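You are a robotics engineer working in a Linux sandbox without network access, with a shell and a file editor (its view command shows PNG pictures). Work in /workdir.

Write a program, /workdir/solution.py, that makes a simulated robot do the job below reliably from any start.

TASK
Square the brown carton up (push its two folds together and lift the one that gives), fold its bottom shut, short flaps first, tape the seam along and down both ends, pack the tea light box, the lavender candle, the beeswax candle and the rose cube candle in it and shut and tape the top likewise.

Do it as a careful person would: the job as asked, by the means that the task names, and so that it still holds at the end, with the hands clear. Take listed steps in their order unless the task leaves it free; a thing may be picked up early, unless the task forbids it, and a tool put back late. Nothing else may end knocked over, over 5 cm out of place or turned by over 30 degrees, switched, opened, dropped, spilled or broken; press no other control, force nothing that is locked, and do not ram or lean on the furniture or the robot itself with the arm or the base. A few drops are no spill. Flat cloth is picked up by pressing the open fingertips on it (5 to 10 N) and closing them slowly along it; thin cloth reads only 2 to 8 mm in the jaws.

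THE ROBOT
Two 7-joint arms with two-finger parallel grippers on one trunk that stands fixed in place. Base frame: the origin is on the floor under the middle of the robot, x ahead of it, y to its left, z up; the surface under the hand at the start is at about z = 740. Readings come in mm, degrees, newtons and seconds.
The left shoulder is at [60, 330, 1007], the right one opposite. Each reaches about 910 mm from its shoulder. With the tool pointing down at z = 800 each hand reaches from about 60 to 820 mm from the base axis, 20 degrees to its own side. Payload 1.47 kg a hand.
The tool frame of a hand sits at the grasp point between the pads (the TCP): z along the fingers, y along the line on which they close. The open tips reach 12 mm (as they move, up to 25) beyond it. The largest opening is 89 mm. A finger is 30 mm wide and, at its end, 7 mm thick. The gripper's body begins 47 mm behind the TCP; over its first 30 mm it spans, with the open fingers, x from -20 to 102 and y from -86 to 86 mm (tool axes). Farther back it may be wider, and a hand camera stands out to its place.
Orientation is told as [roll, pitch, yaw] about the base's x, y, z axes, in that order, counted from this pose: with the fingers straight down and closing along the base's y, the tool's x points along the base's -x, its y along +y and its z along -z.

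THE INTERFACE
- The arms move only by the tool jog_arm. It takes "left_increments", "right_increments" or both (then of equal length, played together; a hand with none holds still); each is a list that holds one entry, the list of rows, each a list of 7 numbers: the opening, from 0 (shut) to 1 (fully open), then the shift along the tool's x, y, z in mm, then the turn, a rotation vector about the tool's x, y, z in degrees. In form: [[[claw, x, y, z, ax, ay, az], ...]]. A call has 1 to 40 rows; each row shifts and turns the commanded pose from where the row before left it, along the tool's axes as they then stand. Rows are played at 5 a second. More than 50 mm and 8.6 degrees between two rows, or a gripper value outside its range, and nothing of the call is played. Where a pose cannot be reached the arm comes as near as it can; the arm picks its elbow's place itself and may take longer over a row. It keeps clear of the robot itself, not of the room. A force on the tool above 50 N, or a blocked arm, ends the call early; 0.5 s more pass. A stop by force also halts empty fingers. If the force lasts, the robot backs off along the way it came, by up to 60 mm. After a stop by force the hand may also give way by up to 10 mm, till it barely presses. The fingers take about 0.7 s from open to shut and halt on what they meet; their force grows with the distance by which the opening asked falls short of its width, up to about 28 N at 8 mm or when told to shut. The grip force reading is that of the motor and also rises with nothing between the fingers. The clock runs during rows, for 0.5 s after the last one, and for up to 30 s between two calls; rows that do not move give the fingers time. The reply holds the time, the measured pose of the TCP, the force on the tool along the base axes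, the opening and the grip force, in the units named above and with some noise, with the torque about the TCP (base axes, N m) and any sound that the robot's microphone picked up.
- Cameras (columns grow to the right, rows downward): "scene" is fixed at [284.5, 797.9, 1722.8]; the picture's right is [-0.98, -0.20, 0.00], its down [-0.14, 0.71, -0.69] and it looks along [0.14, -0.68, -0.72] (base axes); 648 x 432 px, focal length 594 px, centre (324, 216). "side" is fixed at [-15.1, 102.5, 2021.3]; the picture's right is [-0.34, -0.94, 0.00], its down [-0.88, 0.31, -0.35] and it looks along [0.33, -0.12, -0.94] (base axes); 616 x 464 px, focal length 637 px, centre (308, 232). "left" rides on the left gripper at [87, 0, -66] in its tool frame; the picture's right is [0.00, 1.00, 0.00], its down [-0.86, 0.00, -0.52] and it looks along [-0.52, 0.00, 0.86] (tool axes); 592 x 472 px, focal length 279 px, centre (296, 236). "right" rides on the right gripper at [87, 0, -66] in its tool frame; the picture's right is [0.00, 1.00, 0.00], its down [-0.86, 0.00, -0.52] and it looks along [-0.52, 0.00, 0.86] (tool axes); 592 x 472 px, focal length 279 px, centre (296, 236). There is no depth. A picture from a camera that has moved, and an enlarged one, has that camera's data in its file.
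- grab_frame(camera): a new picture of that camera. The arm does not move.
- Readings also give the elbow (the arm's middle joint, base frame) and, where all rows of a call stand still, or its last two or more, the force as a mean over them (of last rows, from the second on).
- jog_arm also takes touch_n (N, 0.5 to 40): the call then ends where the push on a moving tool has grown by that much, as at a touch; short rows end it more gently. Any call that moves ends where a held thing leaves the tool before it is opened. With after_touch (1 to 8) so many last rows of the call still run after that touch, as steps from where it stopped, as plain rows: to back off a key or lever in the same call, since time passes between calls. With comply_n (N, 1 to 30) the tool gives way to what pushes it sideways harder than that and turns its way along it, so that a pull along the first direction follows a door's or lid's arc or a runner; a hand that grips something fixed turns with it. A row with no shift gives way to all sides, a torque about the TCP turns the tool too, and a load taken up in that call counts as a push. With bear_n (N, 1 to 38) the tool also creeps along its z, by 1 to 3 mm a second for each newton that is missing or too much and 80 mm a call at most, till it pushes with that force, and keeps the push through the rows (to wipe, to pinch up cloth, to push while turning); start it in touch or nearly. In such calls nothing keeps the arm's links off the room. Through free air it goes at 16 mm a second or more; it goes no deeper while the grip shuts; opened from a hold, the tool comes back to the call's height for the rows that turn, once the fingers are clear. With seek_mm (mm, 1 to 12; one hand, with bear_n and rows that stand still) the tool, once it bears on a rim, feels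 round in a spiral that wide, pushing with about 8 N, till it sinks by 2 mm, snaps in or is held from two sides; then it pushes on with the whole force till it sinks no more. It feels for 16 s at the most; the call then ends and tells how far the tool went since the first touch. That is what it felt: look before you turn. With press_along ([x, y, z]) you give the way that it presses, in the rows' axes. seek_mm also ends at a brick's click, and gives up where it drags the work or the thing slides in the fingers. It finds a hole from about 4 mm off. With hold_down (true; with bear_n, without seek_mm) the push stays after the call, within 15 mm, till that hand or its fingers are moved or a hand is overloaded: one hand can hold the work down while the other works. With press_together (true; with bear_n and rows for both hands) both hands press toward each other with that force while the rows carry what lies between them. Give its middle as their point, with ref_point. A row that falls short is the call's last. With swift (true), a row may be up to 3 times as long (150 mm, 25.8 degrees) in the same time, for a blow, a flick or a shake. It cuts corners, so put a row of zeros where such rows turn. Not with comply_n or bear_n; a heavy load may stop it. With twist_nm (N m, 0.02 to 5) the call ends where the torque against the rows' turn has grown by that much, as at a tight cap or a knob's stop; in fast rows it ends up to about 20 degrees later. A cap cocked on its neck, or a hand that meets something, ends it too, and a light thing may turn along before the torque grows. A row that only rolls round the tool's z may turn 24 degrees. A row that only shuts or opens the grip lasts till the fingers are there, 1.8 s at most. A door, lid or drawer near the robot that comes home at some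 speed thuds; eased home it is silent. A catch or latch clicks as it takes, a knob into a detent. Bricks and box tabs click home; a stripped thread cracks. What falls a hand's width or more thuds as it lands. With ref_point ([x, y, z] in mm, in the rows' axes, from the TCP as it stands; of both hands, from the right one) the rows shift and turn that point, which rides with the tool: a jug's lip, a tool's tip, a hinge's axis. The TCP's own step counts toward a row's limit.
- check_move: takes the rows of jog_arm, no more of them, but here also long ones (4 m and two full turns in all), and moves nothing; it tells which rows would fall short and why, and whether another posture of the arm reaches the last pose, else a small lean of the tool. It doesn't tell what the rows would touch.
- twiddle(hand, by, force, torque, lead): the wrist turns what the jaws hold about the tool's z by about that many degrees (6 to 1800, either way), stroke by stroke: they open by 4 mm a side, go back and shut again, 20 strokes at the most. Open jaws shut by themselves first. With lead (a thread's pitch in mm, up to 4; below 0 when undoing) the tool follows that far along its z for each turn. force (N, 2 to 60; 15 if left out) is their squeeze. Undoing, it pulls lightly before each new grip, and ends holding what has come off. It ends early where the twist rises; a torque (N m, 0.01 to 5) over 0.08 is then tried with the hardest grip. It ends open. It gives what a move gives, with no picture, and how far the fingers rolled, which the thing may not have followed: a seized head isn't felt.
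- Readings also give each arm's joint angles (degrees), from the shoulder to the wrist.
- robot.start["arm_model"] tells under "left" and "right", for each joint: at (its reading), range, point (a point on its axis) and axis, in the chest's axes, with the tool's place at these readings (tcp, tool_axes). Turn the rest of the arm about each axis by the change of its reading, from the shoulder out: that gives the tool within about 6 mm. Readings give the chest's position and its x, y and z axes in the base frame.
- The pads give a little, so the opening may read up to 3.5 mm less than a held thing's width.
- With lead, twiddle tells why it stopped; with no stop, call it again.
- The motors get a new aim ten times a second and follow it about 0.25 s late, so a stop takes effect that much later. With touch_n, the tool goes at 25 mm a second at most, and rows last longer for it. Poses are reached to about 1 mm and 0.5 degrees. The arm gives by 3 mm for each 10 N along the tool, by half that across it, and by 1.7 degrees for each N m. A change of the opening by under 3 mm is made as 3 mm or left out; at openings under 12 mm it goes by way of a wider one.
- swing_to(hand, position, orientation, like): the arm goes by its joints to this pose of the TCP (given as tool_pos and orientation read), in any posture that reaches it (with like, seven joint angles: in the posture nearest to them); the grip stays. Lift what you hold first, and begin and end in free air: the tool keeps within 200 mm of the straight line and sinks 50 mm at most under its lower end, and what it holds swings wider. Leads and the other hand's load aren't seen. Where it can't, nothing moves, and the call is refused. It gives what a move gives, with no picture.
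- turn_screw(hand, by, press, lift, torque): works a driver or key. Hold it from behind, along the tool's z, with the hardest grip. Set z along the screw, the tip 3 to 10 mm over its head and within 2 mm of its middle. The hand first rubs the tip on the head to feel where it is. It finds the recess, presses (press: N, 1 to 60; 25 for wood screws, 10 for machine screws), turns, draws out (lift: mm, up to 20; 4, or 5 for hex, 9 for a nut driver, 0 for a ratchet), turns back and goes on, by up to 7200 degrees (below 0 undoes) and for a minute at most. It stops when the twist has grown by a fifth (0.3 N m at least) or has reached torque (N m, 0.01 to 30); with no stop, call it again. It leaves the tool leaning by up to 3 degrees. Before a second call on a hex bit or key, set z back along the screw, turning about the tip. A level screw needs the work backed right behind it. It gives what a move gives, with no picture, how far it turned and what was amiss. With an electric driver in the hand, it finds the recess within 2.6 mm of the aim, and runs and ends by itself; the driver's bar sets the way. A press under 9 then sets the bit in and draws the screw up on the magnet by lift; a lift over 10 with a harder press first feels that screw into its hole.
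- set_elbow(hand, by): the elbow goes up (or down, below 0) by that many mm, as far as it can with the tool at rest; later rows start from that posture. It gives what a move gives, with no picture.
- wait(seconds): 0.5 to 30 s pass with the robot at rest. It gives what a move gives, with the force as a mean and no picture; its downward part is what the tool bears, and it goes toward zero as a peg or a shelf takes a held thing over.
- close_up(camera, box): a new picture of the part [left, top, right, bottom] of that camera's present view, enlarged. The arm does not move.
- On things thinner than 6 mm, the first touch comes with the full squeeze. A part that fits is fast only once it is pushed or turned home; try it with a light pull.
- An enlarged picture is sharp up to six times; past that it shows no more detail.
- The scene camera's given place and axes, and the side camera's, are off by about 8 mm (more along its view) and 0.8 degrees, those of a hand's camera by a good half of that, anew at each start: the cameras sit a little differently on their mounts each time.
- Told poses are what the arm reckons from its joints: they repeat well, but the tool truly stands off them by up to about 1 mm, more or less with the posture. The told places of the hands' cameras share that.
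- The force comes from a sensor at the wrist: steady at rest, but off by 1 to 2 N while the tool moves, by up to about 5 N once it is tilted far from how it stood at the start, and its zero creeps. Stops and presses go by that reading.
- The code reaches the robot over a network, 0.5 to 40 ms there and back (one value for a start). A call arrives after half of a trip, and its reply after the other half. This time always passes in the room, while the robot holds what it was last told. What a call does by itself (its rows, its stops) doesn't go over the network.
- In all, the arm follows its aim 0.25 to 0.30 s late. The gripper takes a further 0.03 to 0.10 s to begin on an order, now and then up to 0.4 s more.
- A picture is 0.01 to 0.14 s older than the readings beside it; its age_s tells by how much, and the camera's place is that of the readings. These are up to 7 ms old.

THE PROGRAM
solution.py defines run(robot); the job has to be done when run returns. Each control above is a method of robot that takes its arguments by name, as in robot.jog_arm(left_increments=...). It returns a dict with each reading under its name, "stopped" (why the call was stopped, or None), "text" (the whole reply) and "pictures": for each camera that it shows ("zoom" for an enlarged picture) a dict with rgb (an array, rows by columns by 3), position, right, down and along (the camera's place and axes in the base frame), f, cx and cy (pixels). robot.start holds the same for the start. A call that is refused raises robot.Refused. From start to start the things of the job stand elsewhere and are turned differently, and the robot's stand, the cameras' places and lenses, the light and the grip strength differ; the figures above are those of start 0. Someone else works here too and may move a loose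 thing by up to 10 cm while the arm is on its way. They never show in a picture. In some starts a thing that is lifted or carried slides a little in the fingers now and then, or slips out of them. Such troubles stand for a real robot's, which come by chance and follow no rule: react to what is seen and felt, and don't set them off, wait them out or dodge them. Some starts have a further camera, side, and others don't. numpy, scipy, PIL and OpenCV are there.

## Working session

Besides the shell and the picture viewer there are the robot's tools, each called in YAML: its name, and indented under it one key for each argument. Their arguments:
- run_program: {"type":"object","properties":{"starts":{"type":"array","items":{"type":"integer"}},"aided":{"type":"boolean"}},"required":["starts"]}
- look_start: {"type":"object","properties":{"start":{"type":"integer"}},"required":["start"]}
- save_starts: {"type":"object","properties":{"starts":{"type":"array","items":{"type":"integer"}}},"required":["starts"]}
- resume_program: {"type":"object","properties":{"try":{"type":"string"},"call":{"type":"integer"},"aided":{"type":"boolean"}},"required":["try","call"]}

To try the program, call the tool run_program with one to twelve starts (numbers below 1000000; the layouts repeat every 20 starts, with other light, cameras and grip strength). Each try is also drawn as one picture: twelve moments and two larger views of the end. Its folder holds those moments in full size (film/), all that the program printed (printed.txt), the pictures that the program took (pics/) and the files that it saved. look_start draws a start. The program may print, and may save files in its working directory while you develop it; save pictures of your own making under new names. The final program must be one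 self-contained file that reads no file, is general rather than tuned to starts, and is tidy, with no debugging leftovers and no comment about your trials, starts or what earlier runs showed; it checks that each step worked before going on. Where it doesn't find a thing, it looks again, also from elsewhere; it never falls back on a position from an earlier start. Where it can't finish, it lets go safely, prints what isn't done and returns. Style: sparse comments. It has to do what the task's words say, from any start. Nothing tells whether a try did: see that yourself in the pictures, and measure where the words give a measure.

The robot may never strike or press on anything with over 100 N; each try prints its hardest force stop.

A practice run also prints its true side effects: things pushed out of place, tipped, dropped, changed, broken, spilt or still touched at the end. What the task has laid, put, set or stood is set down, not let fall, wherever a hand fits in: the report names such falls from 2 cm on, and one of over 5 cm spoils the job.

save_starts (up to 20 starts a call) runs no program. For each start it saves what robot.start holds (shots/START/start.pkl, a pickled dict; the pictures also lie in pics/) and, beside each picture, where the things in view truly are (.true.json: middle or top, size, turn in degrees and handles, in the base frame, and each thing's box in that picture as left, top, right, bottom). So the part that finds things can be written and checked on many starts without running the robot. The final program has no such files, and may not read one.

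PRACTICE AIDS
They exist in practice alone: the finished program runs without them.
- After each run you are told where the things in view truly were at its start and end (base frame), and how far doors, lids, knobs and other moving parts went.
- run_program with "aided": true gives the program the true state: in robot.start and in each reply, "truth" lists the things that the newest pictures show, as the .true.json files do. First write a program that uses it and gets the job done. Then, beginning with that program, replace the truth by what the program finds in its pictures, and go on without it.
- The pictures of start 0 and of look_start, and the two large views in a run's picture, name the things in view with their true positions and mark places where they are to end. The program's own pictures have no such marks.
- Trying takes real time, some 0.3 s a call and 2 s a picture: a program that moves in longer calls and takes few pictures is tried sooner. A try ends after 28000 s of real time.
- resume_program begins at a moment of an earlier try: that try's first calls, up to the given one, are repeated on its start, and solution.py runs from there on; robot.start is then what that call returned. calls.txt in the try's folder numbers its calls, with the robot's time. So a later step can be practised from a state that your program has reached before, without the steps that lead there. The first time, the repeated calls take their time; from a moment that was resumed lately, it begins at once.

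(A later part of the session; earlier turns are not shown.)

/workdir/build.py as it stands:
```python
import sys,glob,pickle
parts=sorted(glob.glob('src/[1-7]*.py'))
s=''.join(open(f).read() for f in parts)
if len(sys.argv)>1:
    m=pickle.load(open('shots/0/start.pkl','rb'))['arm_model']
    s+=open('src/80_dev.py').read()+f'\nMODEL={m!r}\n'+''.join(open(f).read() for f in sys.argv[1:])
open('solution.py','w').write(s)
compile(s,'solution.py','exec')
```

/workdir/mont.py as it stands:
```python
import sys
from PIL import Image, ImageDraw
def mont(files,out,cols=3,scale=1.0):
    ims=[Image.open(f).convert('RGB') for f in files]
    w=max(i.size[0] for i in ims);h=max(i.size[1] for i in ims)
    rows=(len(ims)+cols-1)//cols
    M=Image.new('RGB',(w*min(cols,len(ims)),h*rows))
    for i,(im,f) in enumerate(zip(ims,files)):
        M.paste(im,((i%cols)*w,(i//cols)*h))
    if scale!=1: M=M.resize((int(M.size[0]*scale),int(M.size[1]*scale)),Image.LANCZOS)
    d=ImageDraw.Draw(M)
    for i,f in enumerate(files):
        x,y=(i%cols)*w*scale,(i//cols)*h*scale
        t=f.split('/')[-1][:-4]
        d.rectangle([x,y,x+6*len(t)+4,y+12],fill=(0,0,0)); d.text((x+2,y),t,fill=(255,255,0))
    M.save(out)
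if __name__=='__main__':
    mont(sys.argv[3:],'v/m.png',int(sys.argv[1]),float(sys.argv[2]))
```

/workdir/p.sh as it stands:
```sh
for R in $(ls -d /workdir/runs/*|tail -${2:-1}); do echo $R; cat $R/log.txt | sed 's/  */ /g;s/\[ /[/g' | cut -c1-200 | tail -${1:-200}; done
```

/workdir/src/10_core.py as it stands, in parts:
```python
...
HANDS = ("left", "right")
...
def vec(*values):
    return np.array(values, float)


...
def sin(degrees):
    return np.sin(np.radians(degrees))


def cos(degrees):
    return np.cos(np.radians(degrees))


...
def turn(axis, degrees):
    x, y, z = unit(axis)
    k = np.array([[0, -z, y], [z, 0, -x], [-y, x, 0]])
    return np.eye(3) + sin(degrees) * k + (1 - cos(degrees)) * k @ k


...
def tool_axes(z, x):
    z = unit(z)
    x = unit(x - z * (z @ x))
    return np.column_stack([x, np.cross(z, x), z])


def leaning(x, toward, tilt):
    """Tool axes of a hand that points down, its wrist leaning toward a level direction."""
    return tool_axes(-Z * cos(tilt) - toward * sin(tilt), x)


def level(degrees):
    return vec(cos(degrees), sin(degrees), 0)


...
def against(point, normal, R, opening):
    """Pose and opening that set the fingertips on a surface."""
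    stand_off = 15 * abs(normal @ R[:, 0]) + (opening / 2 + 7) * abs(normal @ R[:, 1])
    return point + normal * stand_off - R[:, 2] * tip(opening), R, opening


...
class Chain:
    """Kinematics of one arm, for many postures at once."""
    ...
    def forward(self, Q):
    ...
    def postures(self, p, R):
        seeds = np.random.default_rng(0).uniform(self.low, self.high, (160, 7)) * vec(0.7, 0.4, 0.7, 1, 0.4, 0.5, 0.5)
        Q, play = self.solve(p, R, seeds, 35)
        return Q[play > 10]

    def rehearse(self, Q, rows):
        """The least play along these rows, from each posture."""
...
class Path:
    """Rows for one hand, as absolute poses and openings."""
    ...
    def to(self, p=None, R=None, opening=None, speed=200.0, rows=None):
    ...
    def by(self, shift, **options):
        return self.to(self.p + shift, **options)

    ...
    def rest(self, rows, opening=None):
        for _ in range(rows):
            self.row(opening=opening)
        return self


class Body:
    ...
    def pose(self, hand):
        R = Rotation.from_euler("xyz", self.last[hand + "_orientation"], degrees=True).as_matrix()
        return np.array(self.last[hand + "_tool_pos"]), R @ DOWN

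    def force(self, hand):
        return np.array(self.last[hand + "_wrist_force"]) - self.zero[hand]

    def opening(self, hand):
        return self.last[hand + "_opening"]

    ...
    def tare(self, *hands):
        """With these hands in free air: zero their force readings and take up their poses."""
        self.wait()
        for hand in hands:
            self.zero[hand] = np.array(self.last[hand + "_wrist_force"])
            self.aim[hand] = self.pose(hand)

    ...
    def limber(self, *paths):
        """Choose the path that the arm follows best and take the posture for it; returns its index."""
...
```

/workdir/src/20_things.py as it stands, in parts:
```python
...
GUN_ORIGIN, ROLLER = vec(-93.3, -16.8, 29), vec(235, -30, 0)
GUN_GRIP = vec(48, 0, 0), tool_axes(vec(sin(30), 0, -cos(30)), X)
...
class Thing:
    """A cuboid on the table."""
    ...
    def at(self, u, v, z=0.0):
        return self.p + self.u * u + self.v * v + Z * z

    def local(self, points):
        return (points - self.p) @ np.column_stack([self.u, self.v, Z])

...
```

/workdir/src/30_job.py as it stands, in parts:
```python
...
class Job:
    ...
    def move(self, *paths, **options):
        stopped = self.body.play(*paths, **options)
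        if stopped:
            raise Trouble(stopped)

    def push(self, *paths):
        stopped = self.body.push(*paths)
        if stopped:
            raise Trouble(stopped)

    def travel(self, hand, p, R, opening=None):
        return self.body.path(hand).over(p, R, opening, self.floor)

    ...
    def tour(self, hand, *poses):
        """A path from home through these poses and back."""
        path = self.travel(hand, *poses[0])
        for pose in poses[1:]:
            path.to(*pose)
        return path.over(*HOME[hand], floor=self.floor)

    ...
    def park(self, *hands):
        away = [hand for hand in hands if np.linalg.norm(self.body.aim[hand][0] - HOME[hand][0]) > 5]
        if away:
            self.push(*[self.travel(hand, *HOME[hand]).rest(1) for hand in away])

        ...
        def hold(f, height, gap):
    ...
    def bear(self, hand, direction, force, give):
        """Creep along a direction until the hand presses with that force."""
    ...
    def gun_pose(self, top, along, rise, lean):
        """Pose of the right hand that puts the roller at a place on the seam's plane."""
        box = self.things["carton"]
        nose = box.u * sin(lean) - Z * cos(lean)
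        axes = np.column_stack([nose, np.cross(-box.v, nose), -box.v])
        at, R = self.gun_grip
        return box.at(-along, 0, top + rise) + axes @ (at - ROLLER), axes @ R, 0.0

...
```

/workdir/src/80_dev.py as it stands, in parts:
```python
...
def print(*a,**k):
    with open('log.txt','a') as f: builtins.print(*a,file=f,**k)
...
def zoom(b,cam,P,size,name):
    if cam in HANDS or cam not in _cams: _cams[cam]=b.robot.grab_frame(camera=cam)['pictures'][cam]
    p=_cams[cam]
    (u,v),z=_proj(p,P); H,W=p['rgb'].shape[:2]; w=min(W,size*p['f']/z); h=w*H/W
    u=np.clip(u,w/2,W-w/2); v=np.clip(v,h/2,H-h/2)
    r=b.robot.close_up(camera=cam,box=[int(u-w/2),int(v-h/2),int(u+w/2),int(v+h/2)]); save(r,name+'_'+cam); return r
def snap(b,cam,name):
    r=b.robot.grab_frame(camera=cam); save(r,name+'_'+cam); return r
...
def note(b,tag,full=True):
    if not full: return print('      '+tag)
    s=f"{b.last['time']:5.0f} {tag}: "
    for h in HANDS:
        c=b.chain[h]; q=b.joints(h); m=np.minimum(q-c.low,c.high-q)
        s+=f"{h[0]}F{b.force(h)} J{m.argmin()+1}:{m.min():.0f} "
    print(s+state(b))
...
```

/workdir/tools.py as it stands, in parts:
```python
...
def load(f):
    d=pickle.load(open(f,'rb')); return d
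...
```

```bash
cd /workdir && sh p.sh; R=$(ls -d runs/*|tail -1); tail -1 $R/calls.txt; python3 mont.py 3 1 $R/d0*png $(ls $R/film/*|tail -1)
```

```text
/workdir/runs/032_start4
 limber left [30] [-36. -16. 32. 120. 9. 73. -8.]
 limber right [30] [2. -13. -1. 120. -1. 73. 0.]
 170 short 15: lF[-1.4 2.9 0.2] J4:54 rF[1.3 -3.6 0.1] J4:72 C[419, -126, 856] y-66 t90 Bt=1 Bw=91 Lb=15 Lw=89 Rb=14 Rw=89 
 177 short 155: lF[1. -1.6 2.6] J4:57 rF[-0.5 1.7 2.8] J4:63 C[418, -126, 856] y-66 t90 Bt=1 Bw=91 Lb=146 Lw=89 Rb=146 Rw=89 
 194 short free: lF[0.1 -0.2 -0.2] J7:55 rF[-0.1 -0.1 -0.1] J4:71 C[418, -126, 856] y-66 t90 Bt=1 Bw=91 Lb=89 Lw=89 Rb=90 Rw=89 
 limber left [30] [-3. -13. 3. 120. 1. 73. -1.]
 limber right [30] [2. -13. -2. 120. -1. 73. 1.]
 211 long 15: lF[3.9 2. 0.1] J7:56 rF[-3.9 -1.7 1.1] J4:40 C[419, -126, 856] y-66 t90 Bb=11 Bt=1 Bw=91 Fb=11 Ft=1 Lb=89 Lw=89 Rb=90 Rw=89 
 213 long 50: lF[2.3 3.1 6.8] J7:57 rF[-3.4 -1.3 5.6] J4:44 C[419, -125, 856] y-66 t90 Bb=38 Bt=1 Bw=91 Fb=43 Ft=1 Lb=89 Lw=89 Rb=90 Rw=89 
 216 long 85: lF[-0.2 2.1 6.9] J7:60 rF[0. 0.8 6.6] J4:44 C[419, -126, 856] y-66 t90 Bb=77 Bw=91 Fb=79 Ft=1 Lb=89 Lw=89 Rb=90 Rw=89 
 227 long free: lF[0. -0.2 -0.1] J7:55 rF[0.5 -0.2 -0.3] J4:37 C[418, -126, 856] y-66 t90 Bb=45 Bw=91 Fb=46 Ft=2 Lb=89 Lw=89 Rb=90 Rw=89 
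 limber right [13, -21] [85. -44. -63. 118. -38. 87. 33.]
 244 gripped 22.0: lF[2.2 -1.8 2.2] J4:60 rF[-0.1 -0.5 0.1] J4:39 C[418, -126, 856] y-66 t90 Ft=2 Rb=90 Rw=89 
 255 upright 22.0: lF[2.3 -1.7 2.2] J4:60 rF[-0.3 0.2 -4. ] J5:31 C[418, -126, 856] y-66 t90 Bb=45 Bw=91 Fb=46 Lb=89 Lw=89 Rb=90 Rw=89 
[95.5 16.6 -2.6] [array([2.7, -0.3, 3.7])]
 limber left [30] [-2. -13. 2. 121. 1. 72. -0.]
 273 held: lF[-2.4 3. 15.3] J4:50 rF[0. -0.2 0.2] J5:31 C[419, -126, 856] y-66 t90 Bb=90 Bt=1 Bw=91 Fb=90 Lb=90 Lw=89 Rb=90 Rw=89 
 273.6 END: l [456. -42. 936.9] F[-2.6 3.2 15.3] o32.4 | r [594.8 -356.4 1094.5] F[0. -0.1 0. ] o22.0 | C[419, -126, 856] y-66 t90 Bb=90 Bt=1 Bw=91 Fb=90 Lb=90 Lw=89 Rb=90 Rw=89 
111 273.6 s wait
```

View /workdir/v/m.png

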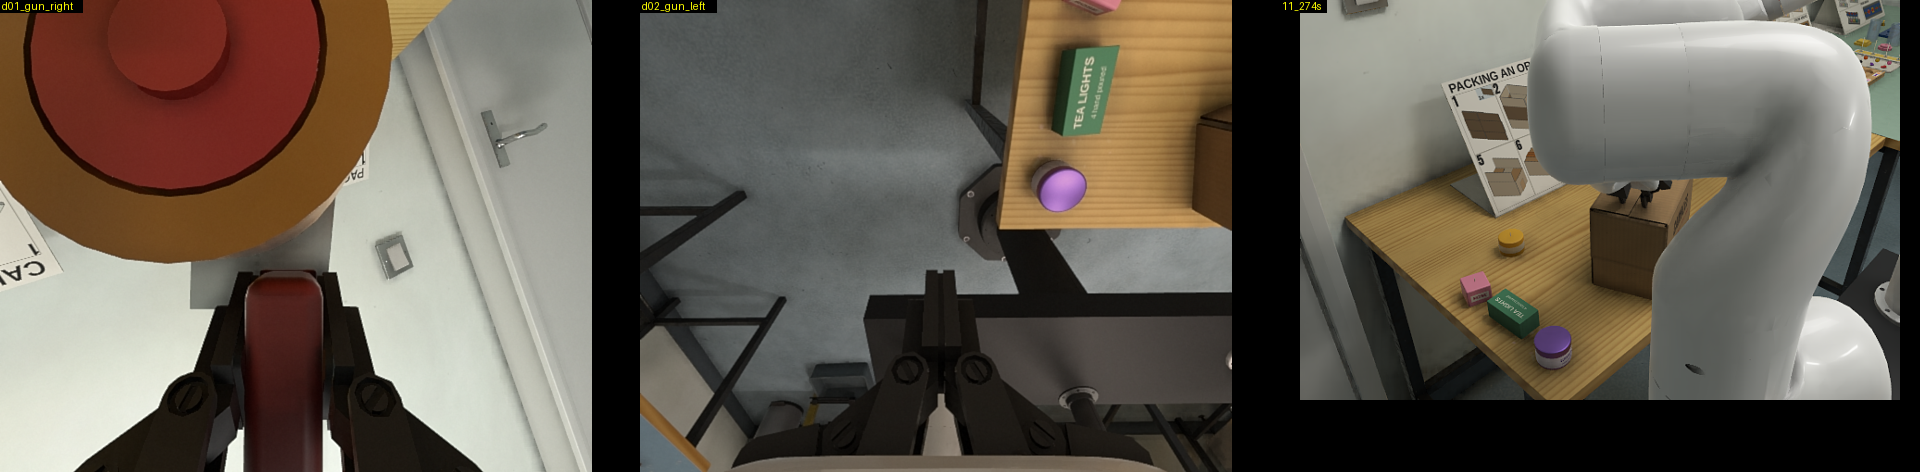

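```bash
cd /workdir
cat > src/m1.py <<'E'
def test(b,j):
    j.things['carton']=box=Thing('standing',(480.3,-99.3),-65.8); box.size[2]=171; top=170.2
    b.grip['right']=0; b.tare('right'); b.aim['left']=(b.aim['left'][0]-Z*5,b.aim['left'][1])
    T=turn(Y,-3.9); j.gun_grip=(T@(GUN_GRIP[0]-vec(2.5,0,3.7)),T@GUN_GRIP[1])
    def go(*marks,speed=30):
        path=b.path('right')
        for m in marks: path.to(*j.gun_pose(top,*m),speed=speed)
        j.move(path.rest(2)); tell(marks[-1])
    def tell(m):
        p,R=b.pose('right'); P=box.local(p+R@j.gun_grip[1].T@(ROLLER-j.gun_grip[0])); F=b.force('right')
        note(b,f"{np.array(m)} at {-P[0]:.1f} {P[2]-top:.1f} v{P[1]:.1f} F {-F@box.u:.1f} {F[2]:.1f} o{b.opening('right')} {b.last.get('heard','')}")
    go((-135,-55,-20),speed=80); go((-104,-55,-20)); go((-104,-10,-20))
    go(*[(-94-12*cos(a),-4+12*sin(a),-20+a/9) for a in range(0,91,15)],speed=15)
    go((-35,8,0))
    j.push(b.path('left').by(Z*15,speed=20).by(Z*50-box.u*50)); b.tare('left'); j.park('left'); tell([0])
    go(*[(-35,8,a) for a in range(5,56,5)],speed=100)
    R=leaning(box.v,box.v,30); hold=lambda gap: against(box.at(-25,50,top+gap),Z,R,60)
    b.limber(j.tour('left',hold(30),hold(0)))
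    j.push(j.travel('left',hold(40)[0]-box.u*120+box.v*30,R,60).to(*hold(20)).rest(2)); b.tare('left')
    j.push(b.path('left').to(*hold(-3),speed=20).rest(2)); j.bear('left',-Z,14,0.35); tell([0])
    snap(b,'side','hold2')
    go((90,8,55))
    go(*[(94+12*sin(a),-4+12*cos(a),55) for a in range(0,91,15)],speed=15)
    go((105,-15,55)); go((105,-60,55)); snap(b,'side','down')
    for a in (50,45,41,37,33): go((105,-60,a))
    snap(b,'side','cut')
    go((125,-60,40)); go((150,-60,40)); snap(b,'side','away'); go((190,-60,40)); go((230,-40,40))
    zoom(b,'side',box.at(-98,0,130),300,'end')
E
python3 build.py src/m1.py
```

```text
(no output)
```

resume_program:
  try: "032_start4"
  call: 111
  aided: true

```text
start 4: the program ran to its end; ended at 303 s after 13 calls; force stops 0; side effects: oc gun is still touched; picture: runs/033_start4/film.png
truly, at the start (base frame, mm): brown carton middle [482.0, -59.0, 742.0], turned -95.0 degrees; tea light box middle [532.0, 170.0, 758.0], turned 4.0 degrees; brown carton inside top [437.0, -55.0, 808.0], turned -95.0 degrees; lavender candle middle [429.0, 107.0, 760.0], turned -58.0 degrees; beeswax candle middle [690.0, 51.0, 757.0], turned 45.0 degrees; rose cube candle middle [627.0, 178.0, 758.0], turned -107.0 degrees; brown carton back wall middle [471.0, -188.0, 750.0], turned to 178.0 degrees (shut 90.0, open 0.0); brown carton back bottom flap middle [387.0, -181.0, 750.0], turned to 0.0 degrees (shut 90.0, open 0.0); brown carton front bottom flap middle [398.0, -52.0, 742.0], turned to 0.0 degrees (shut 90.0, open 0.0); brown carton left wall middle [484.0, -29.0, 748.0], turned to 2.0 degrees (shut 90.0, open 0.0); brown carton left bottom flap middle [404.0, -22.0, 748.0], turned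 to 0.0 degrees (shut 90.0, open 0.0); brown carton back top flap middle [555.0, -195.0, 750.0], turned to 0.0 degrees (shut 90.0, open 0.0); brown carton front top flap middle [565.0, -66.0, 742.0], turned to 0.0 degrees (shut 90.0, open 0.0); brown carton left top flap middle [564.0, -35.0, 748.0], turned to 0.0 degrees (shut 90.0, open 0.0); red tape gun middle [557.0, -381.0, 769.0], turned -5.0 degrees
truly, at the end (base frame, mm): brown carton middle [367.0, -1.0, 856.0], turned -54.0 degrees; tea light box middle [532.0, 170.0, 758.0], turned 4.0 degrees; brown carton inside top [421.0, 39.0, 901.0], turned -54.0 degrees; lavender candle middle [424.0, 181.0, 760.0], turned -68.0 degrees; beeswax candle middle [690.0, 51.0, 757.0], turned 45.0 degrees; rose cube candle middle [627.0, 178.0, 758.0], turned -107.0 degrees; red tape gun middle [460.0, -56.0, 1039.0], turned -67.0 degrees; brown carton right bottom flap middle [459.0, -13.0, 903.0], turned to 90.2 degrees (shut 90.0, open 0.0); brown carton front bottom flap middle [394.0, 19.0, 907.0], turned to 90.3 degrees (shut 90.0, open 0.0); brown carton back bottom flap middle [449.0, 58.0, 907.0], turned to 90.3 degrees (shut 90.0, open 0.0); brown carton left bottom flap middle [384.0, 90.0, 903.0], turned to 89.9 degrees (shut 90.0, open 0.0); brown carton right wall middle [479.0, -40.0, 856.0], turned to 89.2 degrees (shut 90.0, open 0.0); brown carton back wall middle [476.0, 77.0, 856.0], turned to 90.8 degrees (shut 90.0, open 0.0); brown carton left wall middle [364.0, 117.0, 856.0], turned to 89.2 degrees (shut 90.0, open 0.0); brown carton right top flap middle [479.0, -40.0, 777.0], turned to 0.0 degrees (shut 90.0, open 0.0); brown carton front top flap middle [367.0, 0.0, 773.0], turned to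 0.6 degrees (shut 90.0, open 0.0)
truly, parts that move: brown carton back wall turns from 90 (shut) to 0 (open) degrees: 178 at the start, 90.2 to 178 on the way, 90.8 at the end; brown carton back bottom flap turns from 90 (shut) to 0 (open) degrees: 0 at the start, 0 to 90.4 on the way, 90.3 at the end; brown carton front bottom flap turns from 90 (shut) to 0 (open) degrees: 0 at the start, 0 to 90.4 on the way, 90.3 at the end; brown carton left wall turns from 90 (shut) to 0 (open) degrees: 2 at the start, 2 to 89.8 on the way, 89.2 at the end; brown carton left bottom flap turns from 90 (shut) to 0 (open) degrees: 0 at the start, 0 to 148 on the way, 89.9 at the end; brown carton back top flap turns from 90 (shut) to 0 (open) degrees: 0 at the start, -0.1 to 1.4 on the way, -0.1 at the end; brown carton front top flap turns from 90 (shut) to 0 (open) degrees: 0 at the start, 0 to 1.6 on the way, 0.6 at the end; brown carton left top flap turns from 90 (shut) to 0 (open) degrees: 0 at the start, 0 to 1 on the way, 1 at the end
```

```bash
cd /workdir && sh p.sh | sed 's/rF\[[^]]*\]//;s/ Lb.*//'; R=$(ls -d runs/*|tail -1); tail -1 $R/calls.txt; python3 mont.py 3 0.8 $R/d0*png $(ls $R/film/*|tail -1)
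```

```text
/workdir/runs/033_start4
 276 [-135 -55 -20] at -135.2 -55.3 v-1.3 F 0.0 -0.3 o22.0 : lF[-2.7 2.5 14.4] J4:50  J5:31 C[419, -126, 856] y-66 t90 Bb=90 Bw=91 Fb=90
 278 [-104 -55 -20] at -113.1 -58.3 v-0.5 F -5.1 0.5 o22.0 : lF[-2.8 2.6 14.6] J4:50  J5:33 C[419, -126, 856] y-66 t90 Bb=90 Bw=91 Fb=90
 281 [-104 -10 -20] at -112.5 -14.0 v-0.4 F -5.0 -0.5 o22.4 rip, rip: lF[-3. 2.8 14.5] J4:50  J5:35 C[419, -126, 856] y-66 t90 Bb=90 Bw=91 Fb=90
 286 [-94. 8. -10.] at -104.7 7.3 v1.2 F -7.3 5.5 o22.4 rip: lF[-2.6 3. 14.3] J4:50  J5:30 C[419, -125, 856] y-66 t90 Bb=90 Bw=91 Fb=90
 290 [-35 8 0] at -52.5 7.8 v2.6 F -9.2 4.9 o33.2 : lF[-3.3 3.1 14.6] J4:50  J5:16 C[418, -125, 856] y-66 t90 Bb=90 Bw=91 Fb=90
 297 [0] at -34.8 6.3 v0.8 F 0.1 -0.1 o22.0 : lF[1.6 -0.9 0.5] J4:61  J5:19 C[367, -1, 856] y-54 t90 Bb=90 Bw=91 Fb=90
 STOP fell short
TROUBLE Trouble('fell short') [('run', 752), ('test', 778), ('go', 770), ('move', 375)]
 302.5 END: l [471.5 329.3 1029.9] F[1.6 -1.1 0.8] o34.0 | r [441.5 -9.9 1055.7] F[-0.3 0.1 -0.2] o22.0 | C[367, -1, 856] y-54 t90 Bb=90 Bw=91 Fb=90
124 302.5 s waitTraceback (most recent call last):
  File "/workdir/mont.py", line 18, in <module>
    mont(sys.argv[3:],'v/m.png',int(sys.argv[1]),float(sys.argv[2]))
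    ~~~~^^^^^^^^^^^^^^^^^^^^^^^^^^^^^^^^^^^^^^^^^^^^^^^^^^^^^^^^^^^^
  File "/workdir/mont.py", line 4, in mont
    ims=[Image.open(f).convert('RGB') for f in files]
         ~~~~~~~~~~^^^
    fp = builtins.open(filename, "rb")
FileNotFoundError: [Errno 2] No such file or directory: 'runs/033_start4/d0*png'
```

View /workdir/v/m.png

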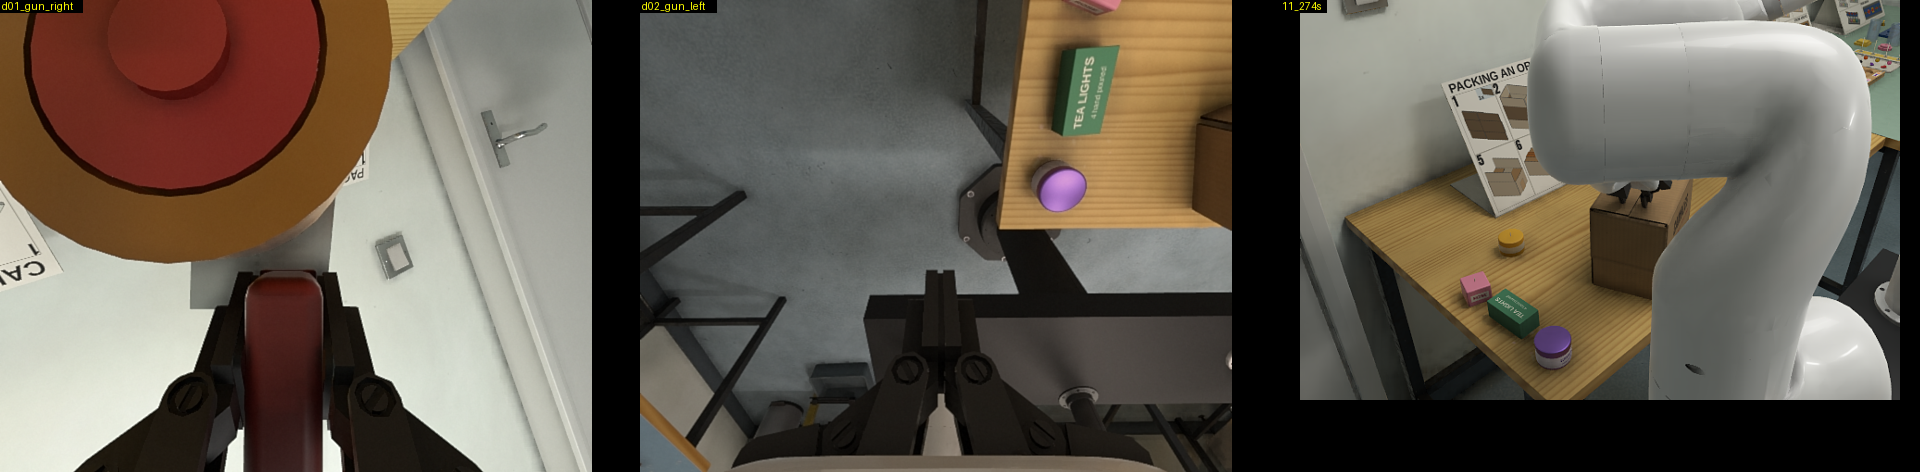

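```bash
cd /workdir && cat > ikfit.py <<'E'
import pickle,numpy as np,glob,sys
exec(open('/workdir/src/10_core.py').read())
np.set_printoptions(precision=0,suppress=True,linewidth=200)
_d=pickle.load(open('/workdir/shots/0/start.pkl','rb'))
CH={h:Chain(_d['arm_model'][h],np.array(_d['chest position'])) for h in HANDS}
if __name__=='__main__':
    r=pickle.load(open(sorted(glob.glob('runs/*'))[-1]+'/rec.pkl','rb'))
    for h,q0,rows,q1,_,F in r[-int(sys.argv[1]):]:
        if np.abs(q1-q0).max()>8:
            Q=q0[None].copy(); m=CH[h].rehearse(Q,rows); print(h[0],len(rows),q0,q1,Q[0]-q1,m)
E
python3 ikfit.py 8; R=$(ls -d runs/*|tail -1); python3 mont.py 2 1 $(ls $R/film/*|tail -1)
```

```text
r 8 [  94.  -29. -105.  101. -144.  -37.  -57.] [  92.  -32. -100.  115. -144.  -27.  -62.] [ 0. -0.  0. -0. -0.  0.  0.] [30.]
r 23 [  83.  -23.  -90.  115. -140.  -30.  -59.] [  58.  -16.  -59.  116. -146.  -28.  -50.] [ 2. -1. -1.  0.  1. -0.  0.] [30.]
r 18 [  58.  -16.  -59.  116. -146.  -28.  -50.] [  10.  -17.    3.  120. -159.  -22.  -27.] [13.  0. -9. -1. -7. -1. 10.] [8.]
l 6 [ 25.   2.  17. 131.  30.  22. -50.] [ 23. -12.  14. 135.  31.  34. -51.] [-0. -0.  0. -0.  0. -0.  0.] [30.]
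l 15 [ 23. -12.  14. 135.  31.  34. -51.] [ -4. -13.   4. 120.   1.  73.  -1.] [-1. -1.  1.  0.  0. -0. -0.] [30.]
r 13 [  14.  -17.   -1.  120. -156.  -23.  -29.] [ -48.  -62.   79.  112. -167.  -29.   -6.] [ 21.  35. -27.   6.  -8.   6.   3.] [-50.]
```

View /workdir/v/m.png

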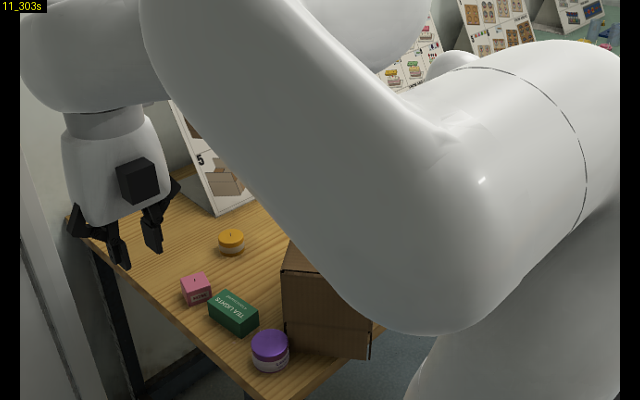

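```bash
cd /workdir
cat > scan6.py <<'E'
from ikfit import *
from multiprocessing import Pool
c=CH['right']
def sig(Q):
    here,_,points,axes=c.forward(Q); J=np.concatenate([np.cross(axes,here[:,None]-points)/300,axes],2)
    return np.linalg.svd(J,compute_uv=False)[:,-1]
def gp(x,y,yaw,top,s,t,a,z,be):
    u,v=level(yaw),level(yaw+90); n=u*sin(be)-Z*cos(be); G=np.column_stack([n,np.cross(-v,n),-v])
    return vec(x,y,740+top+z)-u*a+G@vec(48-235,30,0),G@tool_axes(vec(sin(t),0,-cos(t)),s*X)
def tape(x,y,yaw,top,s,t,b0=-15):
    P=Path('right',*gp(x,y,yaw,top,s,t,-160,-55,b0),0)
    for m in ((-110,-55,b0),(-110,12,b0),(-35,12,0),(-35,12,50),(110,12,50),(110,-60,50),(110,-60,35),(150,-60,40)): P.to(*gp(x,y,yaw,top,s,t,*m))
    Q0=c.postures(*P.rows[0][:2])
    if not len(Q0): return -9,0,None
    Q=Q0.copy(); m=np.full(len(Q),30.); sg=np.ones(len(Q))
    for r in P.rows: m=np.minimum(m,c.rehearse(Q,[r])); sg=np.minimum(sg,sig(Q))
    i=np.argmax(np.minimum(m,sg*150)); return m[i],sg[i]*100,(Q0[i],Q[i])
def job(a):
    return ' '.join('%3d/%2d'%tape(*a[:3],top,*a[3:])[:2] for top in (170,108))
if __name__=='__main__':
    print(sig(np.array([[10,-17,3,120,-159,-22,-27.],[51.5,-31.4,0.3,140.6,-65.1,64,-93.2],[0,-13,0,120,0,73,0]]))*100)
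    with Pool() as P:
        for s,t in ((1,30),(1,40),(-1,18)):
            for yaw in (-50,-65,-80,-90,-100):
                print(s,t,yaw,' |'.join(P.map(job,[(x,y,yaw,s,t) for x,y in ((470,-60),(470,-170),(510,0),(510,-80),(510,-170),(550,-80))])))
E
OMP_NUM_THREADS=1 python3 scan6.py
```

```text
[14. 47. 44.]
1 30 -50  25/19  30/22 | 24/14  16/20 | 17/23  30/19 | 30/15  30/22 | 30/16  27/27 | 30/16  29/20
1 30 -65  30/20  29/19 | 25/18  26/17 | 30/22  26/14 | 30/21  29/18 | 18/12  30/20 | 30/21  30/17
1 30 -80  27/20  23/20 | 29/24  18/19 | 30/26  30/25 | 30/24  30/20 | 30/19  30/15 | 30/24  30/21
1 30 -90  15/12  15/10 | 16/18  17/12 | 17/11  24/16 | 28/20  25/18 | 28/18  28/16 | 30/26  30/24
1 30 -100 -50/ 0 -50/ 0 |-50/ 2 -50/ 1 |-50/ 2 -50/ 2 | 16/11  14/11 | 16/11  16/10 | 19/12  24/17
1 40 -50  30/19  12/ 8 | 25/25  19/13 | 20/15  13/24 | 18/23  10/ 8 | 22/22  30/16 | 23/21  26/10
1 40 -65  28/31  30/19 | 29/25  28/19 | 30/23  30/19 | 24/31  26/25 | 30/22  30/18 | 21/22  22/23
1 40 -80  30/29  28/18 | 27/32  27/23 | 28/18  30/20 | 30/28  30/26 | 28/30  30/20 | 30/26  26/17
1 40 -90  15/21  13/13 | 17/36  10/ 8 |-50/ 2 -50/ 2 | 29/22  29/18 | 30/25  28/22 | 29/18  30/21
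1 40 -100 -50/ 0 -50/ 0 |-50/ 0 -50/ 0 |-50/ 2 -50/ 2 |-50/ 2 -50/ 4 | 17/27  13/14 |-50/ 2 -50/ 2
-1 18 -50  25/26  24/28 | 10/25  -3/29 | 30/21  26/20 | 27/18  23/25 | 18/29   3/27 | 29/15  25/22
-1 18 -65  30/20  22/27 | 26/23  12/28 | 30/23  28/19 | 30/22  24/26 | 27/25  19/26 | 30/20  28/18
-1 18 -80  22/22  13/27 | 21/16   8/25 | 30/27  17/22 | 30/25  23/20 | 30/21  24/25 | 30/26  24/19
-1 18 -90  12/ 7  -9/ 0 | 10/16  -9/ 0 | 27/22  17/27 | 24/19  12/26 | 26/20  16/28 | 30/26  17/31
-1 18 -100  -9/ 0  -9/ 0 | -9/ 0  -9/ 0 |  7/ 4 -50/ 0 |-50/ 0  -9/ 0 |  9/15  -9/ 0 | 24/20  14/26
```

```bash
cd /workdir && ls src && wc -l src/* && cat build.py p.sh
```

```text
10_core.py
20_things.py
30_job.py
80_dev.py
base0.py
m1.py
m2.py
t1.py
t2.py
t3.py
t4.py
t5.py
t6.py
t7.py
t8.py
tc.py
  325 src/10_core.py
   30 src/20_things.py
  318 src/30_job.py
   87 src/80_dev.py
   31 src/base0.py
   28 src/m1.py
    3 src/m2.py
   59 src/t1.py
   35 src/t2.py
   14 src/t3.py
   17 src/t4.py
   29 src/t5.py
   16 src/t6.py
   15 src/t7.py
    9 src/t8.py
   36 src/tc.py
 1052 total
import sys,glob,pickle
parts=sorted(glob.glob('src/[1-7]*.py'))
s=''.join(open(f).read() for f in parts)
if len(sys.argv)>1:
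    m=pickle.load(open('shots/0/start.pkl','rb'))['arm_model']
    s+=open('src/80_dev.py').read()+f'\nMODEL={m!r}\n'+''.join(open(f).read() for f in sys.argv[1:])
open('solution.py','w').write(s)
compile(s,'solution.py','exec')
for R in $(ls -d /workdir/runs/*|tail -${2:-1}); do echo $R; cat $R/log.txt | sed 's/  */ /g;s/\[ /[/g' | cut -c1-200 | tail -${1:-200}; done
```

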